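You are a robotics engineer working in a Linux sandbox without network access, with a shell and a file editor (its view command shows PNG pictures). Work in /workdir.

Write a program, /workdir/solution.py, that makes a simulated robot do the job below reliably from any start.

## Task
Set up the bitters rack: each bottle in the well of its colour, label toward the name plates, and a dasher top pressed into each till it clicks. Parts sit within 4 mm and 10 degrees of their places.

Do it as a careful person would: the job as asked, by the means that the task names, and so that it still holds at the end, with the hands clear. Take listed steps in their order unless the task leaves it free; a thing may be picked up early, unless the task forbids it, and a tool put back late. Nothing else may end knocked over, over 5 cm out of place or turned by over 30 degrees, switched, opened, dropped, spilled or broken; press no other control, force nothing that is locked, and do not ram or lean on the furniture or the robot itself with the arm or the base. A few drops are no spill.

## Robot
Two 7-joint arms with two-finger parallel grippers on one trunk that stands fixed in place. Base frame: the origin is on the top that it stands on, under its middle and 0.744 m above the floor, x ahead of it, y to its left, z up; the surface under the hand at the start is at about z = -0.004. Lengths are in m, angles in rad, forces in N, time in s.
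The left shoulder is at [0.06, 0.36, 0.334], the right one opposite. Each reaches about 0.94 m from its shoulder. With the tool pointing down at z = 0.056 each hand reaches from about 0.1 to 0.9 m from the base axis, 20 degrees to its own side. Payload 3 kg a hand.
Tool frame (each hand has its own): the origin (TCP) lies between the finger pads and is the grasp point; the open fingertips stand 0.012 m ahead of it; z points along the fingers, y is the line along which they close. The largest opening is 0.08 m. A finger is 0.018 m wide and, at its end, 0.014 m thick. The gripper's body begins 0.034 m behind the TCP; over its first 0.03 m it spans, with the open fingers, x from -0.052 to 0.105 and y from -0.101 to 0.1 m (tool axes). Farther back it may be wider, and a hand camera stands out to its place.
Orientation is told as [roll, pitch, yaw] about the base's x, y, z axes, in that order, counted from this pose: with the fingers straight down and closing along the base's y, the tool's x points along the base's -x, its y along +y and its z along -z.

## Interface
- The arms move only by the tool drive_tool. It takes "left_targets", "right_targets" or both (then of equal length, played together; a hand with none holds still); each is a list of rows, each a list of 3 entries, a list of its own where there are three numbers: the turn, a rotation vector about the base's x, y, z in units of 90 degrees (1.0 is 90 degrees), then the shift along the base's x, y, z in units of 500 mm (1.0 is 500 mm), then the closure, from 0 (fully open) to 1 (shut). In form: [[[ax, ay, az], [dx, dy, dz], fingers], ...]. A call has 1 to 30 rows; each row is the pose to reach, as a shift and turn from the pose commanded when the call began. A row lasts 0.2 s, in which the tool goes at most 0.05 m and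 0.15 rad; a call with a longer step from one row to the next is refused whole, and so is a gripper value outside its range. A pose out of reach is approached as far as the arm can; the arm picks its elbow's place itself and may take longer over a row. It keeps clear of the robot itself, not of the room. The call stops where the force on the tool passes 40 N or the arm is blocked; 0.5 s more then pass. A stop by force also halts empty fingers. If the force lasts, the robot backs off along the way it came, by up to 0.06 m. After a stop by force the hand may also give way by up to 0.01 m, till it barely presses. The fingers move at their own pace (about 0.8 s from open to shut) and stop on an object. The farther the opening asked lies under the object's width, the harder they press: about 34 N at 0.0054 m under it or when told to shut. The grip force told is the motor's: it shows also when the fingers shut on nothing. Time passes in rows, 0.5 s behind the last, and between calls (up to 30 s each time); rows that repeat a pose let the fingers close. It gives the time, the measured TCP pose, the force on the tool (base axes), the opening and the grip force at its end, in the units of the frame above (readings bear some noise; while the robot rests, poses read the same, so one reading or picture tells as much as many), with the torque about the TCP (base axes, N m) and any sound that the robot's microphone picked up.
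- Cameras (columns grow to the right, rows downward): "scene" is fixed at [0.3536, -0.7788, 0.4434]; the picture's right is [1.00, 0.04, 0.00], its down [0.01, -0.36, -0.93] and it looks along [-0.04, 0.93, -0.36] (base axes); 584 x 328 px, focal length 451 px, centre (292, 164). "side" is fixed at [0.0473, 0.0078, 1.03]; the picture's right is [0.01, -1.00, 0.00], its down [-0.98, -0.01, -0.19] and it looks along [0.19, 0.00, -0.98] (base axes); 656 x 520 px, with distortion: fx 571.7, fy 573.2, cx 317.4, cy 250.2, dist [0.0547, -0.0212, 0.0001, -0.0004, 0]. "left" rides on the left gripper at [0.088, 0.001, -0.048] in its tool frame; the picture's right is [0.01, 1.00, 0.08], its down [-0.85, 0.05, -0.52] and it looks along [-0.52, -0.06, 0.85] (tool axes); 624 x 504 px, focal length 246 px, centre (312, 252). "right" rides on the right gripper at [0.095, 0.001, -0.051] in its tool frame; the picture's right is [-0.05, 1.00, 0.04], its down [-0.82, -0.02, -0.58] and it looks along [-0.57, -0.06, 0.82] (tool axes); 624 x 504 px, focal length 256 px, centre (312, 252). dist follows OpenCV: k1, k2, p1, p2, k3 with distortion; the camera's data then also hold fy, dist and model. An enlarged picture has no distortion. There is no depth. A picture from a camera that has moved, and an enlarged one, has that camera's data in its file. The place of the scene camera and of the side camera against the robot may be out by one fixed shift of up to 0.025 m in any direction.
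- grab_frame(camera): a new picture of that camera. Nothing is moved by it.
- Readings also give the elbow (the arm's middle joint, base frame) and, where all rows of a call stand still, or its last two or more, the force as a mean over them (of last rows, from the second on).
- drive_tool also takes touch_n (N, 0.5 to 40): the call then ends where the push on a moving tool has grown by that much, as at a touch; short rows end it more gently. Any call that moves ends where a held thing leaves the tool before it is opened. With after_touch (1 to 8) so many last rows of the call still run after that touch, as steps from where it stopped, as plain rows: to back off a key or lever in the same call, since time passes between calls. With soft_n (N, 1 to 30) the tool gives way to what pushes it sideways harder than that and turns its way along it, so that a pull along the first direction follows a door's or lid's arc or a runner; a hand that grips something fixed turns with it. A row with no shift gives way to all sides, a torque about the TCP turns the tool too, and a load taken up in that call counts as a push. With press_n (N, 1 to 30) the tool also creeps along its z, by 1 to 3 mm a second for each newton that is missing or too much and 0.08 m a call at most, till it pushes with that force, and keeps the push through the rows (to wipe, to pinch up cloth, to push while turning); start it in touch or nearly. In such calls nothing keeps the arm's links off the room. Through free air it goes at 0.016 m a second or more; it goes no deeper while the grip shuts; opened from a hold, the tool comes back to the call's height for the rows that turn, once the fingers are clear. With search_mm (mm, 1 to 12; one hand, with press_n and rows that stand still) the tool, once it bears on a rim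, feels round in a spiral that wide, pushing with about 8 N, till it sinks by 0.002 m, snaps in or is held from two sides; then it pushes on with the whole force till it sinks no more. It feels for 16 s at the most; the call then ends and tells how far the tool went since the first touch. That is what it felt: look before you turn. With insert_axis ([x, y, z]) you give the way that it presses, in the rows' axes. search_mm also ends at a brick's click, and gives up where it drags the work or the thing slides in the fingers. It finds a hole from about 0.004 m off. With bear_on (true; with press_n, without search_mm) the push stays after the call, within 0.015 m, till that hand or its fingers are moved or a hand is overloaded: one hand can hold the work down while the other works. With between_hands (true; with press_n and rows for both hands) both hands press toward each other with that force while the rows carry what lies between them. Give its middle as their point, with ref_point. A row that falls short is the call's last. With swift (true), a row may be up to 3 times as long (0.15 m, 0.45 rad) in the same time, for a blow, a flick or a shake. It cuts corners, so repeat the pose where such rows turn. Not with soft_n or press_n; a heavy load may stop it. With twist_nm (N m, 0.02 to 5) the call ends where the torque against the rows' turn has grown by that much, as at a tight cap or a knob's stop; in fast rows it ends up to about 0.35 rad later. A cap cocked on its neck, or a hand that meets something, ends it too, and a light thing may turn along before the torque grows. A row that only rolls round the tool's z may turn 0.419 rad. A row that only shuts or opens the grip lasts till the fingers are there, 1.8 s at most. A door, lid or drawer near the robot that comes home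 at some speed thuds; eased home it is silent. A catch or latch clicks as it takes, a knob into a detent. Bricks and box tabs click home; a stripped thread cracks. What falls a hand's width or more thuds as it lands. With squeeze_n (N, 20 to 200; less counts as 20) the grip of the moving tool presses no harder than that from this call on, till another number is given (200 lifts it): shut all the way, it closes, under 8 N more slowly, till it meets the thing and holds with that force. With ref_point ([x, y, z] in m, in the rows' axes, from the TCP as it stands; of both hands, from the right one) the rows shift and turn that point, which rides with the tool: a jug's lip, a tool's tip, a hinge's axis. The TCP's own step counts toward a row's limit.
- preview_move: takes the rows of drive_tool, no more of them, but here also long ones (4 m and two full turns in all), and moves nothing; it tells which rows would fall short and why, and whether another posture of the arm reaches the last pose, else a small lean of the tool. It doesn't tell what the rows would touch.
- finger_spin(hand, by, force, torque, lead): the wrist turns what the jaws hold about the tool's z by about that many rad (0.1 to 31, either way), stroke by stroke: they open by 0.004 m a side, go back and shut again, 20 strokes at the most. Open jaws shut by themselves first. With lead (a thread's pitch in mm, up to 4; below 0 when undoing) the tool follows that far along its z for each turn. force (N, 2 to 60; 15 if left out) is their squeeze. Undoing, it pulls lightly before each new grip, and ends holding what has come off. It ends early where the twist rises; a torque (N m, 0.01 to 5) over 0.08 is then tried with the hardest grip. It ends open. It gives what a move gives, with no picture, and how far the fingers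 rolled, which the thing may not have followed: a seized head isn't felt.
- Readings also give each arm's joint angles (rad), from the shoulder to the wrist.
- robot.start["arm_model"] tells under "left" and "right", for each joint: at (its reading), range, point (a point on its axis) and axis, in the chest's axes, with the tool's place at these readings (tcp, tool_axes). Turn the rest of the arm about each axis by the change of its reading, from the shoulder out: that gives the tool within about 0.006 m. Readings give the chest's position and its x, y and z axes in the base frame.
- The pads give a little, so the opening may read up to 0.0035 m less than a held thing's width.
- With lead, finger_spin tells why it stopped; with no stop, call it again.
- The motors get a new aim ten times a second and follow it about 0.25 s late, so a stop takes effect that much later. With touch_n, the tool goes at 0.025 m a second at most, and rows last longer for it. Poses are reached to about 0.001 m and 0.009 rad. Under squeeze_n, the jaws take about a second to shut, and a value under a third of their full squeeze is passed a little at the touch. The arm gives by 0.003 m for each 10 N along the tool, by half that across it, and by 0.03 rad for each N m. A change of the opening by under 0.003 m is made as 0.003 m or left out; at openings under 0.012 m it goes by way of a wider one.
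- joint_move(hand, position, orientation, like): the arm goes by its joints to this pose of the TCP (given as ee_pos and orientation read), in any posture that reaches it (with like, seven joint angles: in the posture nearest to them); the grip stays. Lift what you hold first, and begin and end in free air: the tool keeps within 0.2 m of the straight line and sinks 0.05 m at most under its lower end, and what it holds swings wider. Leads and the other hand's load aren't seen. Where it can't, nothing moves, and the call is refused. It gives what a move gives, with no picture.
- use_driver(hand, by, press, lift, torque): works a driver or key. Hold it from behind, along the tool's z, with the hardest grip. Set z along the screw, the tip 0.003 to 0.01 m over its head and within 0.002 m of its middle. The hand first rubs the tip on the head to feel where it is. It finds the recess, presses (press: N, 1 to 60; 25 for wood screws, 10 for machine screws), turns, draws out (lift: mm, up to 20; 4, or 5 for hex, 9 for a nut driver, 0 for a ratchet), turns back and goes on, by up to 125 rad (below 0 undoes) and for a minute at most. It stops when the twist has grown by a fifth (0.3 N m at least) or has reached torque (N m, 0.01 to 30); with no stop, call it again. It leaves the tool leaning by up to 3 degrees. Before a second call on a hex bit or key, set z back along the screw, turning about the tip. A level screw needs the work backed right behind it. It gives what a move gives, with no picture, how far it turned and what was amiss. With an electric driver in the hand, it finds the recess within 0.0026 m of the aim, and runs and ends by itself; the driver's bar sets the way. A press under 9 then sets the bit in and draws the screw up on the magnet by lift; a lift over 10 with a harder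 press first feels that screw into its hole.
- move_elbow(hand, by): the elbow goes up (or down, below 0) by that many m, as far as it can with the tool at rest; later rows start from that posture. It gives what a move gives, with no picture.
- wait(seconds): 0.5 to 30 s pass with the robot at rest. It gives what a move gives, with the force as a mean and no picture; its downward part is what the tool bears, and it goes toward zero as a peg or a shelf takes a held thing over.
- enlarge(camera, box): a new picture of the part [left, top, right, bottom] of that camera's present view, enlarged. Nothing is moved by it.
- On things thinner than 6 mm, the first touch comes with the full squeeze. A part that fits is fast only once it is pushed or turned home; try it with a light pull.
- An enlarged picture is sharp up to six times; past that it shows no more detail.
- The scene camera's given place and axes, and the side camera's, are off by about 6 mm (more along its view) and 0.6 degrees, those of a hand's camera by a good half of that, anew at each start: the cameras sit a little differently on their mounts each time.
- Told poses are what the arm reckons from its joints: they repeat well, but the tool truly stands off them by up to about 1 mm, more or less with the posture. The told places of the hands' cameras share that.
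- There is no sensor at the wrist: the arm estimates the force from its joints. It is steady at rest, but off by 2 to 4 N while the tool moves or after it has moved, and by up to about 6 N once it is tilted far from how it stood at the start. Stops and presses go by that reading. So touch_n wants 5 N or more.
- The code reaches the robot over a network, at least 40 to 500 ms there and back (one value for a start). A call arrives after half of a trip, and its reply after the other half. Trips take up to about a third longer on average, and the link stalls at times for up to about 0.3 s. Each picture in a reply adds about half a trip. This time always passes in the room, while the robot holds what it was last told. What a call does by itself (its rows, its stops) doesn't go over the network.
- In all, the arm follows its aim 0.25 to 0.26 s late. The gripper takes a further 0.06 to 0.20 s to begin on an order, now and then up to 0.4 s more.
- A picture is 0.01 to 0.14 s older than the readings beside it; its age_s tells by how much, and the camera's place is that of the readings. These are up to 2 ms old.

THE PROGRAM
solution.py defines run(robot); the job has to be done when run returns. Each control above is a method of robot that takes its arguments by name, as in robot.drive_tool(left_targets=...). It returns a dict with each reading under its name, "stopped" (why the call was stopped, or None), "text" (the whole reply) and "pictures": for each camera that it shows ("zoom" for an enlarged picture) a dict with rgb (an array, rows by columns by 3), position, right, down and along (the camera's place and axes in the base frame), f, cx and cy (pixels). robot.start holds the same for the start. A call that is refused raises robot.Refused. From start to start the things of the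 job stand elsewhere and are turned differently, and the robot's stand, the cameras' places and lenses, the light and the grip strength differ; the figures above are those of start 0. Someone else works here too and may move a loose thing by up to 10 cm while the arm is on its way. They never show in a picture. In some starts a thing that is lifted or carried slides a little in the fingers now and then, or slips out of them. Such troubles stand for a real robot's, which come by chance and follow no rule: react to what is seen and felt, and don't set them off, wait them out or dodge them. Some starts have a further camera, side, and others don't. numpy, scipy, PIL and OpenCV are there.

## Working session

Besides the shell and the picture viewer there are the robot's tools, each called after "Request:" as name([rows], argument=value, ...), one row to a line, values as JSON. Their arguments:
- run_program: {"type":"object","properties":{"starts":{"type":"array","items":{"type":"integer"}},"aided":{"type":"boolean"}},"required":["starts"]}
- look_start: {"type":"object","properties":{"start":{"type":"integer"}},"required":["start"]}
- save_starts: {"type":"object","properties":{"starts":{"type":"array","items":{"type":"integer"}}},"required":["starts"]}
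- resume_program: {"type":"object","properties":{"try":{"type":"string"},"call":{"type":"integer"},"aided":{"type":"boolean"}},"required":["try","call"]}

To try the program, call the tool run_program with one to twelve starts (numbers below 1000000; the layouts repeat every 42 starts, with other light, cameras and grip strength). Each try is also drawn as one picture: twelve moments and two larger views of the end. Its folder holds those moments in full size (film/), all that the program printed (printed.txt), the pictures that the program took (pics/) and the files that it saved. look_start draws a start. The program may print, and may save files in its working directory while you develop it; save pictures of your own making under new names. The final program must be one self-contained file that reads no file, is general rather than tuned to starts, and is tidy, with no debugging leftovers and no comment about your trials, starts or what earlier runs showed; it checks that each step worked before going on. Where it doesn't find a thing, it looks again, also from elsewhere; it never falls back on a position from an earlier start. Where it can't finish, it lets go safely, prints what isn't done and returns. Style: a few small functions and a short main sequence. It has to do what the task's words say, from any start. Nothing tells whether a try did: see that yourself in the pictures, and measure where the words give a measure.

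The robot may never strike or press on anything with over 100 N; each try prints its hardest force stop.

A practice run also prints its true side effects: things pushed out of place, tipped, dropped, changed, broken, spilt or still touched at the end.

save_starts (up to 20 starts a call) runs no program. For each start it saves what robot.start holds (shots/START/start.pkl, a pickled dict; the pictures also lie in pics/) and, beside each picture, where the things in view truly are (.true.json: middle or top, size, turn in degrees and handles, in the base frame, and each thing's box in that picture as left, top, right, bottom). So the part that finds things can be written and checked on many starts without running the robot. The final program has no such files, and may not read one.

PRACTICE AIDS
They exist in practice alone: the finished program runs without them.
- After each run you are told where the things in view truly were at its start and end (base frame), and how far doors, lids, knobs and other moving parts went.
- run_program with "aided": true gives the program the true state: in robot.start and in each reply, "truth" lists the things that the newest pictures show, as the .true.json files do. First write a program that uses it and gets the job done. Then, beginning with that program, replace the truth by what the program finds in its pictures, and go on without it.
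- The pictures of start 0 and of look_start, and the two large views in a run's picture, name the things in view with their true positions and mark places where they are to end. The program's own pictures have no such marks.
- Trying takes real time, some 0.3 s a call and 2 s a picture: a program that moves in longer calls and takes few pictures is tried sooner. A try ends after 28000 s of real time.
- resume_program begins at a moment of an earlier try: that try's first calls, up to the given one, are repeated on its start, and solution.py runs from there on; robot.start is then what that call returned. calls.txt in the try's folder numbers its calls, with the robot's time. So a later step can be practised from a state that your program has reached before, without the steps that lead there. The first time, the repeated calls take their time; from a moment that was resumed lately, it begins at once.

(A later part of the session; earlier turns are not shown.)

```bash
cd /workdir; ls dev runs; wc -l dev/*.py; cat runs/014_start3/events.txt
```

```text
dev:
build.sh
cam.py
col.py
debug.py
e1.py
e2.py
ed.py
kin.py
lib.py
off2.py
offplan.py
ortho.py
p1_geo.py
p2_arm.py
p3_plan.py
p4_look.py
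p4_see.py
p5_job.py
plotlay.py
probe.py
runlog.py
sheet.py
show.py
t1.py
t2.py
truth.py

runs:
004_start0
005_start0
006_start0
007_start0
008_start0
009_start0
010_start0
011_start0
012_start0
012_start1
012_start2
012_start3
013_start3
014_start3
   20 dev/cam.py
   47 dev/col.py
   51 dev/debug.py
   14 dev/e1.py
   28 dev/e2.py
    7 dev/ed.py
   59 dev/kin.py
   42 dev/lib.py
   20 dev/off2.py
   36 dev/offplan.py
   17 dev/ortho.py
  182 dev/p1_geo.py
  206 dev/p2_arm.py
  249 dev/p3_plan.py
  204 dev/p4_look.py
  229 dev/p4_see.py
  224 dev/p5_job.py
   21 dev/plotlay.py
   19 dev/probe.py
   13 dev/runlog.py
   15 dev/sheet.py
    9 dev/show.py
   10 dev/t1.py
   30 dev/t2.py
   16 dev/truth.py
 1768 total
[19] chart_table {'rack': 6.3, 'leaflet': 15.7, 'block': [6.8, 5.5], 'lavender': [3.6, 2.7], 'lemon': [4.3, 2.8], 'cherry': [4.3, 1.6], 'celery': [2.2, 1.1], 'orange': [4.9, 2.8], 'tops': [5.2, 5.1, 5.0, 4.9, 3.9, 0.2]}
[41] calibrate [[1.0, -0.5, -2.2, -0.2, -0.8, -5.6], [-0.5, 0.1, 0.5, 2.3, -0.2, -1.5], array([ 0.4116,  0.0923, -0.0035]), np.float64(0.9929)]
[41] chart_table {'rack': 7.2, 'leaflet': 15.8, 'block': [7.2, 6.0], 'lavender': [3.6, 2.7], 'lemon': [4.4, 2.7], 'cherry': [4.3, 1.6], 'celery': [2.2, 1.0], 'orange': [4.9, 2.8], 'tops': [5.4, 5.1, 5.1, 5.0, 3.9, 0.3]}
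[45] locate top top 0.71 [2.7 0.4 0. ] [ 0. -0. -8.]
[47] locate top top 0.72 [-0.7 -0.5  0. ] [   0.    -0.  -125.7]
[51] locate top top 0.74 [-0.1 -1.5  0. ] [   0.    -0.  -179.9]
[54] locate top top 0.76 [-0.6 -0.3  0. ] [  0.   -0.  -94.1]
[56] locate top top 0.73 [ 1.8 -0.3  0. ] [  0.   -0.  -83.7]
[56] plan top [ 0.499 -0.053  0.007] right [ 1.4   0.58 -0.66  2.33 -0.02  0.29 -1.67]
[60] locate re_top top 0.73 [ 0.3 -0.   0. ] [ 0.  -0.   0.5]
[64] fetch top r c13.8 w37.5 tilt 20
[68] locate held_top top 0.75 [0.1 2.6 1.2] [3.5 6.1 0.7]
[70] lower [-0.1, -0.4, 1.1]
[74] locate top top 0.76 [12.3 -7.3  0. ] [-0.  -0.  -0.2]
[76] locate bottle orange bottle 0.62 [ 1.8 -1.9  0. ] [ 0.   0.  53.4]
[76] plan orange bottle [ 0.318 -0.182 -0.003] left [ 0.73  0.45  0.4   2.03 -0.26  0.71 -1.17]
[81] locate re_bottle orange bottle 0.69 [1.8 4.6 0. ] [ 0.   0.  -2.5]
[85] fetch orange l c1.9 w19.8 tilt 0
[89] locate put_rack rack 0.99 [0.  0.3 0. ] [0. 0. 0.]
[90] locate held_bottle orange bottle 0.79 [0.7 0.8 0.1] [ 1.4 -0.7 -2.8]
[92] lower [0.3, -0.4, 2.0]
[95] locate put_bottle orange bottle 0.52 [-0.4 -2.   0. ] [0. 0. 0.]
[98] locate bottle celery bottle 0.64 [0.  0.3 0. ] [0.  0.  7.9]
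[101] locate bottle celery bottle 0.68 [-0.3 -3.9  0. ] [0.  0.  2.8]
[101] plan celery bottle [ 0.476  0.304 -0.003] left [0.07 0.08 0.03 2.51 0.19 0.79 0.4 ]
[105] locate re_bottle celery bottle 0.65 [-0.9  0.9  0. ] [ 0.   0.  -3.7]
[109] fetch celery l c2.1 w19.8 tilt 15
[113] locate put_rack rack 0.99 [-0.1 -0.5  0. ] [ 0.  0. -0.]
[114] locate held_bottle celery bottle 0.67 [ 0.1 -1.2  0.8] [-1.4 -0.1  2.9]
[116] lower [0.0, 0.2, 2.1]
[119] locate put_bottle celery bottle 0.74 [0.2 1.7 0. ] [0. 0. 0.]
[122] locate bottle cherry bottle 0.71 [3.4 2.1 0. ] [ 0.   0.  31.8]
[122] plan cherry bottle [ 0.139 -0.062 -0.003] left [ 1.33  0.02  0.05  2.64 -0.    0.48 -3.03]
[126] locate re_bottle cherry bottle 0.66 [-0.6 -3.3  0. ] [ 0.   0.  -0.4]
[130] fetch cherry l c2.3 w19.8 tilt 0
[133] locate put_rack rack 0.93 [-0.3  0.2  0. ] [ 0.   0.  -0.2]
[134] locate held_bottle cherry bottle 0.72 [-0.8 -1.9  1. ] [-1.6  0.3 -0.3]
[136] lower [0.1, -0.1, 1.6]
[139] locate put_bottle cherry bottle 0.55 [1.2 1.6 0. ] [ 0.   0.  -0.1]
[142] locate bottle lemon bottle 0.62 [ 2.2 -0.3  0. ] [ 0.   0.  -0.1]
[144] locate bottle lemon bottle 0.59 [ 1.7 -3.4  0. ] [ 0.   0.  -0.7]
[144] plan lemon bottle [ 0.292  0.268 -0.003] right [ 0.33  1.06  1.15  1.66 -1.05  1.17 -2.41]
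[150] locate re_bottle lemon bottle 0.61 [-1.  3.  0.] [ 0.   0.  -2.3]
[154] fetch lemon  r c3.4 w19.5 tilt 0
[158] locate put_rack rack 0.95 [0.6 0.1 0. ] [0.  0.  0.1]
[159] locate held_bottle lemon bottle 0.78 [-0.8  0.5  1.9] [ 1.6 -1.2  4.7]
[162] ! drive_tool right  {'ince the first touch': [0.0022, 0.0023, -0.0004]}
[162] lower [1.5, 2.1, 3.2]
[165] locate put_bottle lemon bottle 0.47 [-1.5 -1.4  0. ] [ 0.  0. -0.]
[169] locate bottle lavender bottle 0.55 [-2.2  0.4  0. ] [ 0.   0.  82.1]
[172] locate bottle lavender bottle 0.59 [ 0.9 -4.5  0. ] [0.  0.  2.1]
[172] plan lavender bottle [ 0.195  0.348 -0.003] left [-0.04 -0.24  0.    2.97  0.1   1.29 -3.09]
[176] locate re_bottle lavender bottle 0.60 [3.5 3.9 0. ] [0.  0.  4.4]
[180] fetch lavend l c5.7 w19.8 tilt 50
[185] locate put_rack rack 1.00 [0.3 0.8 0. ] [ 0.   0.  -0.1]
[186] locate held_bottle lavender bottle 0.63 [ 1.4  5.2 -0.4] [-0.2 -1.2 -6.4]
[188] lower [0.4, 0.1, 0.4]
[191] locate put_bottle lavender bottle 0.48 [ 0.4 -3.9  0. ] [ 0.  0. -0.]
[191] plan top [ 0.412 -0.427  0.007] right [ 0.05  0.41  0.07  2.43 -0.75  1.02 -0.27]
[197] locate re_top top 0.72 [-0.7 -0.2  0. ] [0.  0.  0.1]
[201] fetch top r c5.6 w20.5 tilt 45
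[203] ! joint_move right stopped (right hand): the held thing left the tool; the commanded pose is now the measured {'heard': 'thud', 'posture': ([-0.38, 0.08, 0.89, 2.19, -0.04, 1.3, -1.12], [-0.08, -0.152, 0.353, 2.363, -0.368, 1.401, -0.813])}
[203] Looking again: the top left the fingers.
[217] chart_table {'rack': 5.8, 'leaflet': 15.9, 'block': [7.1, 5.9], 'lavender': [3.6, 2.7], 'lemon': [4.4, 2.7], 'cherry': [4.3, 1.6], 'celery': [2.2, 1.0], 'orange': [4.9, 2.8], 'tops': [5.6, 5.1, 5.0, 4.9, 4.4, 0.3]}
[220] locate top top 0.77 [2.7 0.3 0. ] [ 0.  -0.  -7.9]
[222] locate top top 0.77 [-0.5 -0.2  0. ] [  0.   -0.  -94.1]
[225] locate top top 0.76 [-0.3 -1.4  0. ] [ -0.    0.  179.9]
[228] locate top top 0.75 [-1.6  0.2  0. ] [  0.   -0.  -62.4]
[230] locate top top 0.72 [ 2.  -0.5  0. ] [  0.   -0.  -83.4]
[230] plan top [ 0.398 -0.165  0.007] right [-1.09  0.8   1.1   2.75  0.46  0.16  0.91]
[237] locate re_top top 0.71 [0.1 0.  0. ] [-0.   0.  -0.4]
[241] fetch top r c6.5 w20.1 tilt 45
[242] REFUSED joint_move it found no way there; nothing moved [-1.2   0.21  1.97  2.06  0.66  1.   -1.57] [-1.314, 0.649, 1.384, 2.805, 0.546, 0.291, 0.974]
[246] locate held_top top 0.52 [-0.2 -0.1 -0.3] [10.3  4.9  0.5]
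[246] locate held_top cherry bottle 0.83 [-0.7 -0.8 -1.5] [ 0. -0. -0.]
[249] ! drive_tool right stopped in row 3 (right hand): it sank and bears again, or is held from two sides; the com {'ince the first touch': [-0.0016, 0.0004, -0.0053]}
[249] lower [-1.0, 1.1, 5.1]
[252] locate put_top top 0.69 [ 1.1 -1.7  2.1] [-0.5 -0.1 -0. ]
[252] plan top [0.179 0.012 0.007] left [1.07 0.28 0.01 2.55 0.61 0.71 0.39]
[260] locate re_top top 0.70 [-0.1 -0.   0. ] [ 0.  -0.  -0.1]
[264] fetch top l c7.8 w20.5 tilt 28
[269] locate held_top top 0.56 [-0.   0.1 -0.4] [-1.1  0.3 -0.4]
[269] locate held_top orange bottle 1.00 [-1.   0.1 -0.9] [-0. -0. -0.]
[271] lower [0.6, 0.0, 0.9]
[274] locate put_top top 0.74 [0.3 0.7 1.4] [-0.3  0.2  0. ]
[274] plan top [0.244 0.147 0.007] right [ 1.16  0.56  0.3   2.18 -1.4   0.95 -0.54]
[281] locate re_top top 0.72 [ 0.3 -0.4  0. ] [-0. -0.  0.]
[285] fetch top r c8.9 w20.5 tilt 45
[289] locate held_top top 0.72 [ 0.6 -0.9  0. ] [-0.8 -0.2  0.5]
[289] locate held_top lemon bottle 0.94 [-0.3 -0.8 -1.2] [ 0. -0. -0.]
[291] lower [0.4, -0.4, 1.3]
[294] locate put_top top 0.70 [ 0.2 -0.9  1.6] [-0.1 -0.1 -0. ]
[294] plan top [ 0.45  -0.268  0.007] right [ 0.45  0.34 -0.18  2.42 -0.02  0.72 -0.2 ]
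[297] ! joint_move right  {'posture': ([0.49, 0.01, -0.23, 2.4, -0.08, 1.08, -0.17], [0.119, 0.007, 0.147, 2.402, -0.087, 1.077, -0.161])}
[299] locate re_top top 0.73 [-0.2  0.1  0. ] [ 0.   0.  -0.3]
[303] fetch top r c12.5 w37.5 tilt 20
[305] locate held_top top 0.73 [-1.1 -2.2  1.6] [-1.1  7.2  0.3]
[307] lower [-0.1, 0.1, 1.6]
[311] locate top top 0.65 [14.9  4.4  0. ] [ 0.  -0.  -4.2]
[311] plan top [ 0.415 -0.356  0.007] right [-0.36  0.38  0.04  2.47  0.78  0.96  0.3 ]
[315] locate re_top top 0.00 [0. 0. 0.] [0. 0. 0.]
[315] Looking again: the top is not where it was.
[331] chart_table {'rack': 5.7, 'leaflet': 15.3, 'block': [7.1, 5.9], 'lavender': [3.6, 2.7], 'lemon': [4.4, 2.7], 'cherry': [4.3, 1.6], 'celery': [2.2, 1.0], 'orange': [4.9, 2.8], 'tops': [5.8, 4.9, 0.3]}
[333] locate top top 0.56 [-4.8  3.7  0. ] [ -0.    0.  164.7]
[335] locate top top 0.72 [-0.7  0.3  0. ] [  0.   -0.  -93.9]
[335] plan top [ 0.351 -0.372  0.007] left [ 1.39  0.99 -0.16  1.36 -0.51  0.6  -1.7 ]
[341] locate re_top top 0.62 [ 1.2 -0.1  0. ] [-0.   0.  -0.8]
[345] fetch top l c11.1 w20.5 tilt 28
[349] locate held_top top 0.32 [-0.3 -4.9  0.7] [5.9 0.5 0.1]
[349] locate held_top lavender bottle 1.00 [-0.3  0.2 -1.3] [-0.  0.  0.]
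[352] ! drive_tool left  {'ince the first touch': [0.0025, -0.0024, -0.0022]}
[352] Looking again: the top did not go down all the way.
[375] chart_table {'rack': 5.5, 'leaflet': 14.7, 'block': [7.0, 5.9], 'lavender': [3.6, 2.7], 'lemon': [4.4, 2.7], 'cherry': [4.3, 1.6], 'celery': [2.2, 1.0], 'orange': [4.9, 2.8], 'tops': [5.2, 5.0, 0.3]}
[377] locate top top 0.73 [-0.5  0.2  0. ] [  0.   -0.  -94.1]
[379] locate top top 0.75 [-3.7  2.   0. ] [ -0.    0.  165.8]
[379] plan top [ 0.344 -0.374  0.007] left [ 1.38  0.99 -0.13  1.34 -0.54  0.63 -1.66]
[385] locate re_top top 0.66 [0.2 0.  0. ] [-0.  -0.   0.3]
[389] fetch top l c12.0 w20.5 tilt 28
[393] locate held_top top 0.62 [-0.1 -0.6 -0.5] [-0.4 -0.4 -0.5]
[393] locate held_top lavender bottle 1.00 [-0.2  0.1 -0.9] [ 0. -0. -0.]
[396] ! drive_tool left stopped in row 3 (left hand): it sank and bears again, or is held from two sides; the comm {'ince the first touch': [0.0027, -0.0021, -0.0008], 'heard': 'snap'}
[396] lower [4.0, -2.9, -0.4]
[399] locate put_top top 0.72 [ 1.2 -0.4  0.6] [ 0.3  0.4 -0. ]
[399] plan top [ 0.156 -0.18   0.007] right [ 0.71  0.3   0.48  2.69 -0.39  1.    0.08]
[406] locate re_top top 0.72 [-0.1 -0.2  0. ] [-0.  -0.  -0.2]
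[410] fetch top r c14.4 w20.1 tilt 45
[413] locate held_top top 0.73 [-0.2 -0.5  0.5] [-3.   1.3  0.2]
[415] lower [0.2, -0.2, 0.9]
[419] locate top top 0.76 [-4.8  1.3  0. ] [-0.  -0.   0.6]
[419] plan top [ 0.425 -0.389  0.007] right [-0.75  0.34  0.32  2.6   1.06  0.77  0.34]
[423] locate re_top top 0.73 [ 0.5 -0.5  0. ] [0.  0.  0.1]
[427] fetch top r c7.3 w20.5 tilt 45
[432] locate held_top top 0.73 [ 0.9 -1.2 -0.6] [-0.3  1.3  1.4]
[432] locate held_top celery bottle 0.84 [ 0.  -0.9 -1.4] [-0. -0.  0.]
[434] lower [1.1, 0.0, 1.6]
[437] locate put_top top 0.73 [ 0.8 -0.2  1.9] [-0.1  0.  -0. ]
[444] locate press_top top 0.49 [-0.5 -0.7  0. ] [ 0.  0. -0.]
[446] ! drive_tool left  {'heard': 'snap'}
[448] locate press_top top 0.52 [-0.6  0.2  0. ] [ 0.  0. -0.]
[448] press_top orange
[451] locate press_top top 0.57 [-1.8  0.8  0. ] [0. 0. 0.]
[453] ! drive_tool left  {'heard': 'snap'}
[455] locate press_top top 0.56 [-0.2  0.3  0. ] [0. 0. 0.]
[455] press_top celery
[458] locate press_top top 0.50 [-0.1 -0.8  0. ] [ 0.  0. -0.]
[460] ! drive_tool left  {'heard': 'snap'}
[462] locate press_top top 0.50 [-0.7  0.2  0. ] [ 0.  0. -0.]
[462] press_top cherry
[465] locate press_top top 0.62 [ 0.2 -1.1  0. ] [ 0.  0. -0.]
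[467] ! drive_tool left  {'heard': 'snap'}
[469] locate press_top top 0.59 [-0.5  0.2  0. ] [ 0.  0. -0.]
[469] press_top lemon
```

```bash
cd /workdir/dev; cat p1_geo.py p2_arm.py
```

```text
"""Sets up the bitters rack: each bottle into its well, then a dasher top pressed into each.

The hand cameras find the parts by fitting their outlines. A bottle is carried by its neck.
A top is picked with the hand tilted, stood in a neck, and pressed home with the fingertips.
"""
from dataclasses import dataclass, field, replace
from itertools import product

import cv2
import numpy as np
from numpy.linalg import inv, norm
from scipy import ndimage
from scipy.optimize import least_squares, linear_sum_assignment
from scipy.sparse.csgraph import dijkstra
from scipy.spatial.transform import Rotation

X, Y, UP = np.eye(3)
DOWNWARD = np.diag([-1.0, 1.0, -1.0, 1.0])
FLAVOURS = ("orange", "celery", "cherry", "lemon", "lavender")
RNG = np.random.default_rng(0)


class Setback(Exception):
    """A step went otherwise than planned, so the table has to be looked at again."""


# ---------------------------------------------------------------- geometry

def frame(shift=(0, 0, 0), turn=(0, 0, 0)):
    """The pose with this position and this rotation vector."""
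    pose = np.eye(4)
    pose[:3, :3] = Rotation.from_rotvec(turn).as_matrix()
    pose[:3, 3] = shift
    return pose


def spin(axis, degrees):
    return frame(turn=axis * np.radians(degrees))


def raised(pose, height):
    return frame(UP * height) @ pose


def carried(pose, points):
    """Points given in a pose, or in a stack of poses, as the outer frame has them."""
    return points @ np.swapaxes(pose[..., :3, :3], -1, -2) + pose[..., None, :3, 3]


def turn_between(start, end):
    return Rotation.from_matrix(end[..., :3, :3] @ np.swapaxes(start[..., :3, :3], -1, -2)).as_rotvec()


def lying(position, heading):
    """The pose of a thing on its side: its z points along the heading, its x up."""
    return frame(position, UP * heading) @ spin(Y, 90) @ spin(UP, 180)


def grid(*axes):
    return np.array(list(product(*axes)), float)


class Part:
    """A convex piece, lofted through rounded rectangles (z, half x, half y, radius) in mm."""

    def __init__(self, *sections, at=np.eye(4)):
        sections = np.array(sections) / 1000
        angles = np.radians([quarter + step for quarter in range(0, 360, 90) for step in range(0, 91, 15)])
        corners = np.repeat([[1, 1], [-1, 1], [-1, -1], [1, -1]], 7, axis=0)
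        rings = [np.c_[corners * [hx - r, hy - r] + r * np.c_[np.cos(angles), np.sin(angles)], np.full(28, z)]
                 for z, hx, hy, r in sections]
        self.points = carried(at, np.unique(np.vstack(rings).round(6), axis=0))
        low, high = sections[[0, -1], 0]
        widest = sections[sections[:, 1].argmax()]
        self.half, self.radius = np.r_[widest[1:3], (high - low) / 2], widest[3]
        self.to_middle = inv(at @ frame(UP * (low + high) / 2))

    def distance(self, points):
        """How far the points are from the piece's bounding prism."""
        out = np.maximum(abs(carried(self.to_middle, points)) - self.half + [self.radius, self.radius, 0], 0)
        return np.hypot(np.maximum(np.hypot(out[..., 0], out[..., 1]) - self.radius, 0), out[..., 2])


def turned(*profile, at=np.eye(4)):
    return Part(*[(z, r, r, r) for z, r in profile], at=at)


def slab(half_x, half_y, low, high, at=np.eye(4)):
    return Part((low, half_x, half_y, 0), (high, half_x, half_y, 0), at=at)


# Shapes at their nominal size. Labels and name plates lie toward a shape's -y.
TOP = [turned((-19, 4.8), (-17.5, 5.6), (-7.5, 6.1)), turned((-7.5, 11), (3, 11), (5, 4)), turned((4, 3.2), (19, 1.9))]
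BOTTLE = [Part((0, 20, 20, 5), (72, 20, 20, 5), (86, 10, 10, 10)), turned((86, 10.2), (104, 10.2))]
RACK = [slab(175, 49, 0, 38)]
PLATES = [slab(27.2, 11, 38, 38.2, frame([0.0695 * k, -0.032, 0])) for k in range(-2, 3)]
WELLS = np.array([[0.0695 * k, 0.0124, 0.013] for k in range(-2, 3)])
LEAFLET = [slab(217, 1, 0, 325, spin(X, -32)), slab(100, 50, 0, 150, frame(Y * 0.15))]
BLOCK = [slab(106, 21, 0, 16)]
BLOCK_ON_EDGE = [slab(106, 8, 0, 42)]
COLLAR_RADIUS, SPOUT_TIP, NECK_GRIP, TOP_SEAT = 0.011, 0.019, 0.099, 0.1125
WELL_DEPTH, CORK_DEPTH = 0.025, 0.0105

ROBOT_BODY = [turned((-10, 55), (100, 55)), slab(95, 30, 98, 125, frame(X * -0.025)),
              turned(*[(z, 25) for z in range(0, 901, 100)], at=frame([-0.005, 0, 0.12]) @ spin(Y, -11.5))]
ROBOT_BODY += [part for y in (0.36, -0.36) for part in (
    turned((-10, 70), (60, 70), at=frame([0.06, y, 0])), turned((60, 62), (280, 62), at=frame([0.06, y, 0])),
    slab(88, 92, -10, 20, frame([-0.018, y, 0])), slab(75, 72, 20, 100, frame([-0.01, y, 0])))]
TABLE = [slab(2000, 2000, -100, 0)]
# The hands stay inside these planes (normal, offset), clear of the walls round the table.
ROOM = np.array([(1, 0.2, 0, 0.73), (1, -0.2, 0, 0.73), (0.15, 1, 0, 0.78), (0, -1, 0, 0.85),
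                 (-1, 0, 0, 0.15), (0, 0, 1, 0.88)])

# Rough colours, as red, green and blue.
TABLE_TOP, PAPER, DARK_WOOD, PALE_WOOD, BRASS = (78, 88, 100), (200, 190, 172), (98, 64, 42), (205, 155, 105), (135, 95, 38)
LIQUIDS = dict(zip(FLAVOURS, ((195, 118, 52), (140, 152, 68), (160, 58, 56), (192, 166, 78), (106, 72, 124))))
INKS = dict(zip(FLAVOURS, ((215, 120, 35), (75, 155, 80), (200, 65, 58), (205, 180, 40), (120, 72, 165))))
LIQUID = Part((5, 18.5, 18.5, 4), (72, 19.5, 19.5, 5), (86, 10, 10, 10))
SHOULDER = Part((68, 17.8, 17.8, 3), (72, 19.5, 19.5, 5), (86, 10, 10, 10))
BAND = turned((86, 10.5), (95, 10.5))


@dataclass(eq=False)
class Thing:
    """Something on the table, and the room that the hands leave around it."""
    name: str
    parts: list
    pose: np.ndarray
    size: float = 1.0
    margin: float = 0.003
    looks: list = ()
    known: bool = False

    @property
    def place(self):
        return self.pose[:3, 3]

    @property
    def upright(self):
        return self.pose[2, 2] > 0.9

    def point(self, local):
        return carried(self.pose, np.atleast_2d(local) * self.size).reshape(np.shape(local))

    def distance(self, points):
        local = carried(inv(self.pose), points) / self.size
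        return self.size * np.min([part.distance(local) for part in self.parts], axis=0)

    def extent(self):
        return self.point(np.vstack([part.points for part in self.parts]))

    def same_place(self, other):
        return norm(self.extent() - other.extent(), axis=1).max() < 0.015


ROBOT = Thing("robot", ROBOT_BODY, np.eye(4), margin=0.008)


def bottle_at(flavour, pose, size):
    looks = [(LIQUID, LIQUIDS[flavour], 0), (SHOULDER, LIQUIDS[flavour], 0.4), (BAND, INKS[flavour], 0)]
    return Thing(f"{flavour} bottle", BOTTLE, pose, size, looks=looks)


def top_at(pose, size):
    return Thing("top", TOP, pose, size, looks=[(part, BRASS, 0) for part in TOP])


def crowding(centres, radii, things, reach):
    """For each set of spheres, a cost for coming near the things; infinite inside their margins."""
    middle = centres.mean(axis=1)
    bulk = (norm(centres - middle[:, None], axis=2) + radii).max(axis=1)
    cost = np.zeros(len(centres))
    for thing in things:
        near = thing.distance(middle) < bulk + thing.margin + 3 * reach
        cost[near] += gap_cost((thing.distance(centres[near]) - radii).min(axis=1) - thing.margin, reach)
    return cost


def gap_cost(gap, reach):
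    return np.where(gap > 0, np.exp(-abs(gap) / reach), np.inf)


# ---------------------------------------------------------------- the arms

LINK_RADII = np.array([60, 60, 60, 60, 60, 57, 57, 58, 58, 58, 45, 36, 36, 60, 52, 50, 50, 47]) / 1000
PALM = np.array([(x, y, -41, 7) for x in (-14, 0, 14) for y in range(-96, 97, 12)]) / 1000
CASING = np.array([(0, y, -57, 23) for y in range(-80, 81, 20)] + [(0, y, -82, 31) for y in range(-72, 73, 24)]
                  + [(-41, 0, -58, 16), (-41, 0, -73, 16), (45, 0, -90, 12), (70, 0, -78, 14),
                     (30, 60, -125, 32), (0, -82, -115, 25)]) / 1000
FINGER = np.array([(x, y, z, 3) for x in (-6, 0, 6) for y in (3, 11) for z in (-5, 2, 9)]
                  + [(0, 14, -16, 9), (0, 17, -26, 11)]) / 1000


class Arm:
    """One arm: its kinematics, its shape as spheres, and the commands that move it."""

    def __init__(self, robot, name):
        self.robot, self.name, self.side = robot, name, 1 if name == "left" else -1
        self.reading, self.held, self.origin, self.closure = robot.start, None, None, 0.0
        model, chest = robot.start["arm_model"][name], np.array(robot.start["chest position"])
        self.zero, (self.low, self.high) = np.array(model["at"]), np.array(model["range"]).T
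        self.points, self.axes = model["point"] + chest, model["axis"] / norm(model["axis"], axis=1)[:, None]
        self.tool = frame(model["tcp"] + chest, Rotation.from_matrix(np.transpose(model["tool_axes"])).as_rotvec())
        self.lens = robot.start["pictures"][name]
        self.mount = inv(self.pose) @ camera_pose(self.lens)
        self.mount_error = np.zeros((2, 3))
        self.aim = self.pose
        self.rest, self.barred, self.snapped = self.joints, [], False

    @property
    def pose(self):
        turn = Rotation.from_euler("xyz", self.reading[self.name + "_orientation"]).as_rotvec()
        return frame(self.reading[self.name + "_ee_pos"], turn) @ DOWNWARD

    @property
    def joints(self):
        return np.array(self.reading[self.name + "_joint angles"])

    @property
    def width(self):
        return self.reading[self.name + "_width"]

    def chain(self, postures):
        """The tool's pose and each joint's point and axis, for each posture."""
        pose = np.tile(np.eye(4), (len(postures), 1, 1))
        step, points, axes = pose.copy(), [], []
        for angle, point, axis in zip((postures - self.zero).T, self.points, self.axes):
            points.append(pose[:, :3] @ np.r_[point, 1])
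            axes.append(pose[:, :3, :3] @ axis)
            step[:, :3, :3] = Rotation.from_rotvec(angle[:, None] * axis).as_matrix()
            step[:, :3, 3] = point - step[:, :3, :3] @ point
            pose = pose @ step
        return pose @ self.tool, np.stack(points, 1), np.stack(axes, 1)

    def solve(self, goals, postures, rounds=30):
        """Postures that reach the goals, found from these seeds, and which of them succeed."""
        middle, half = (self.high + self.low) / 2, (self.high - self.low) / 2
        stops = np.where(half < 2, half - 0.05, np.pi)
        for left in range(rounds, 0, -1):
            pose, points, axes = self.chain(postures)
            error = np.c_[(goals - pose)[:, :3, 3], 0.3 * turn_between(pose, goals)]
            rates = joint_rates(pose, points, axes)
            jacobian = rates.transpose(0, 2, 1)
            ease = -0.15 * (left > 8) * ((postures - middle) / half)[..., None] ** 9
            push = np.linalg.solve(jacobian @ rates + 2e-4 * np.eye(6), error[..., None] - jacobian @ ease)
            step = (rates @ push + ease)[..., 0]
            postures = postures + step / np.maximum(1, abs(step).max(axis=1, keepdims=True) / 0.5)
            postures = middle + np.clip((postures - middle + np.pi) % (2 * np.pi) - np.pi, -stops, stops)
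        return postures, (norm(error, axis=1) < 5e-4) & (self.slack(postures) > 0.049)

    def slack(self, postures):
        return np.minimum(postures - self.low, self.high - postures).min(axis=1)

    def links(self, postures):
        """The tool's poses and the centres of the links' spheres, from the shoulder to the flange."""
        pose, points, axes = self.chain(postures)
        _, shoulder, upper, elbow, _, wrist, flange = points.transpose(1, 0, 2)
        _, lift, _, bend, fore, tilt, _ = axes.transpose(1, 0, 2)
        centres = [shoulder + d * lift for d in (-0.07, 0.07)]
        centres += [shoulder + k * (upper - shoulder) for k in (0.35, 0.55, 0.78)]
        centres += [elbow + d * bend for d in (-0.055, 0.055)]
        centres += [wrist + back * self.side * fore + out * tilt for back, out in (
            (0.33, 0), (0.28, 0), (0.23, 0), (0.18, 0.045), (0.125, 0.08), (0.07, 0.09), (0, 0.07), (0, 0))]
        centres += [flange - back * pose[:, :3, 2] for back in (0.14, 0.09, 0.035)]
        return pose, np.stack(centres, 1)

    def casing(self):
        return np.vstack([CASING, np.r_[self.mount[:3] @ [0, 0, -0.012, 1], 0.024]])

    def hand(self, opening):
        """The hand as spheres (x, y, z, radius) in the tool's frame."""
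        finger = FINGER + [0, opening / 2, 0, 0]
        return np.vstack([PALM, self.casing(), finger, finger * [1, -1, 1, 1]])

    def hand_thing(self):
        """The part of the hand that its own camera sees."""
        parts = [slab(22, 104, -60, -34)]
        for side in (-1, 1):
            parts += [slab(9, 7.5, -8, 12, frame(Y * side * (self.width / 2 + 0.0075))),
                      slab(11, 13, -36, -6, frame(Y * side * (self.width / 2 + 0.016)))]
        return Thing("hand", parts, self.pose)

    def load(self):
        """The held thing where it now is; its own pose is kept in the tool's frame."""
        return replace(self.held, pose=self.pose @ self.held.pose)

    def note(self, reply, goal):
        """Takes in a reply, and makes sure that what was held still is."""
        self.reading = reply
        self.snapped |= "snap" in (reply.get("heard") or "")
        arrived = not reply["stopped"] and norm((goal - self.pose)[:3, 3]) < 0.003
        self.aim = goal if arrived else self.pose
        if self.held and (self.width < 0.008 or "left the tool" in (reply["stopped"] or "")):
            lost, self.held = self.held, None
            lost.pose = self.origin[-1] @ lost.pose
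            raise Setback(f"the {lost.name} left the fingers")
        return arrived

    def trace(self, poses, **options):
        """Takes the tool through the poses; tells whether it got to the last."""
        rows = [[(turn_between(self.aim, pose) / (np.pi / 2)).tolist(), (2 * (pose - self.aim)[:3, 3]).tolist(), self.closure]
                for pose in poses]
        return self.note(self.robot.drive_tool(**{self.name + "_targets": rows}, **options), poses[-1])

    def drive(self, goal, step=0.012, **options):
        """Moves the tool straight to the goal; tells whether it got there."""
        shift, turn = (goal - self.aim)[:3, 3], self.aim[:3, :3].T @ turn_between(self.aim, goal)
        count = min(30, int(max(norm(shift) / step, norm(turn) / 0.1)) + 1)
        return self.trace([frame(shift * k) @ self.aim @ frame(turn=turn * k) for k in np.arange(1, count + 1) / count], **options)

    def grip(self, opening):
        self.closure = 1 - opening / 0.08
        self.trace([self.aim])

    def swing(self, posture):
        """Moves by the joints to the posture, or in rows along the same way if that is refused."""
        way = self.chain(np.linspace(self.joints, posture, 31)[1:])[0]
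        angles = Rotation.from_matrix((way[-1] @ DOWNWARD)[:3, :3]).as_euler("xyz")
        try:
            self.note(self.robot.joint_move(hand=self.name, position=way[-1, :3, 3].tolist(),
                                            orientation=angles.tolist(), like=posture.tolist()), way[-1])
        except self.robot.Refused:
            self.trace(way)
        if self.reading["stopped"] or norm((way[-1] - self.pose)[:3, 3]) > 0.01:
            self.barred.append(posture)
            raise Setback(f"the {self.name} arm fell short of its goal")


def joint_rates(pose, points, axes):
    """How each joint shifts and turns the tool."""
    return np.concatenate([np.cross(axes, pose[:, None, :3, 3] - points), 0.3 * axes], 2)


def camera_pose(picture):
    axes = np.transpose([picture["right"], picture["down"], picture["along"]])
    return frame(picture["position"], Rotation.from_matrix(axes).as_rotvec())


@dataclass
class World:
    """What is known of the table. Bottles are kept by flavour, and so are the tops that stand in them."""
    arms: list
    fixtures: list
    rack: Thing = None
    flavours: list = FLAVOURS
    bottles: dict = field(default_factory=dict)
    tops: dict = field(default_factory=dict)
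    loose_tops: list = field(default_factory=list)
    racked: set = field(default_factory=set)
    clicked: set = field(default_factory=set)

    @property
    def height(self):
        return self.rack.place[2] if self.rack else 0.0

    @property
    def size(self):
        return self.rack.size if self.rack else 1.0

    @property
    def untopped(self):
        return [flavour for flavour in self.flavours if flavour not in self.tops]

    def well(self, flavour):
        """Where that bottle is to stand."""
        return self.rack.pose @ frame(WELLS[self.flavours.index(flavour)] * self.size)

    def seat(self, flavour):
        """Where a top stands in that bottle."""
        return self.bottles[flavour].pose @ frame(UP * TOP_SEAT * self.size)

    def follow_rack(self):
        """Puts what stands in the rack where the rack now is."""
        for flavour in self.racked:
            self.bottles[flavour].pose = self.well(flavour)
        for flavour, top in self.tops.items():
            top.pose = self.seat(flavour)

    def things(self):
        things = self.rack, *self.fixtures, *self.bottles.values(), *self.tops.values(), *self.loose_tops
        return [thing for thing in things if thing]

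    def obstacles(self, but=None):
        skipped = [but] + [arm.held for arm in self.arms]
        table = Thing("table", TABLE, frame(UP * self.height), margin=0.001)
        return [thing for thing in self.things() if thing not in skipped] + [ROBOT, table]
```

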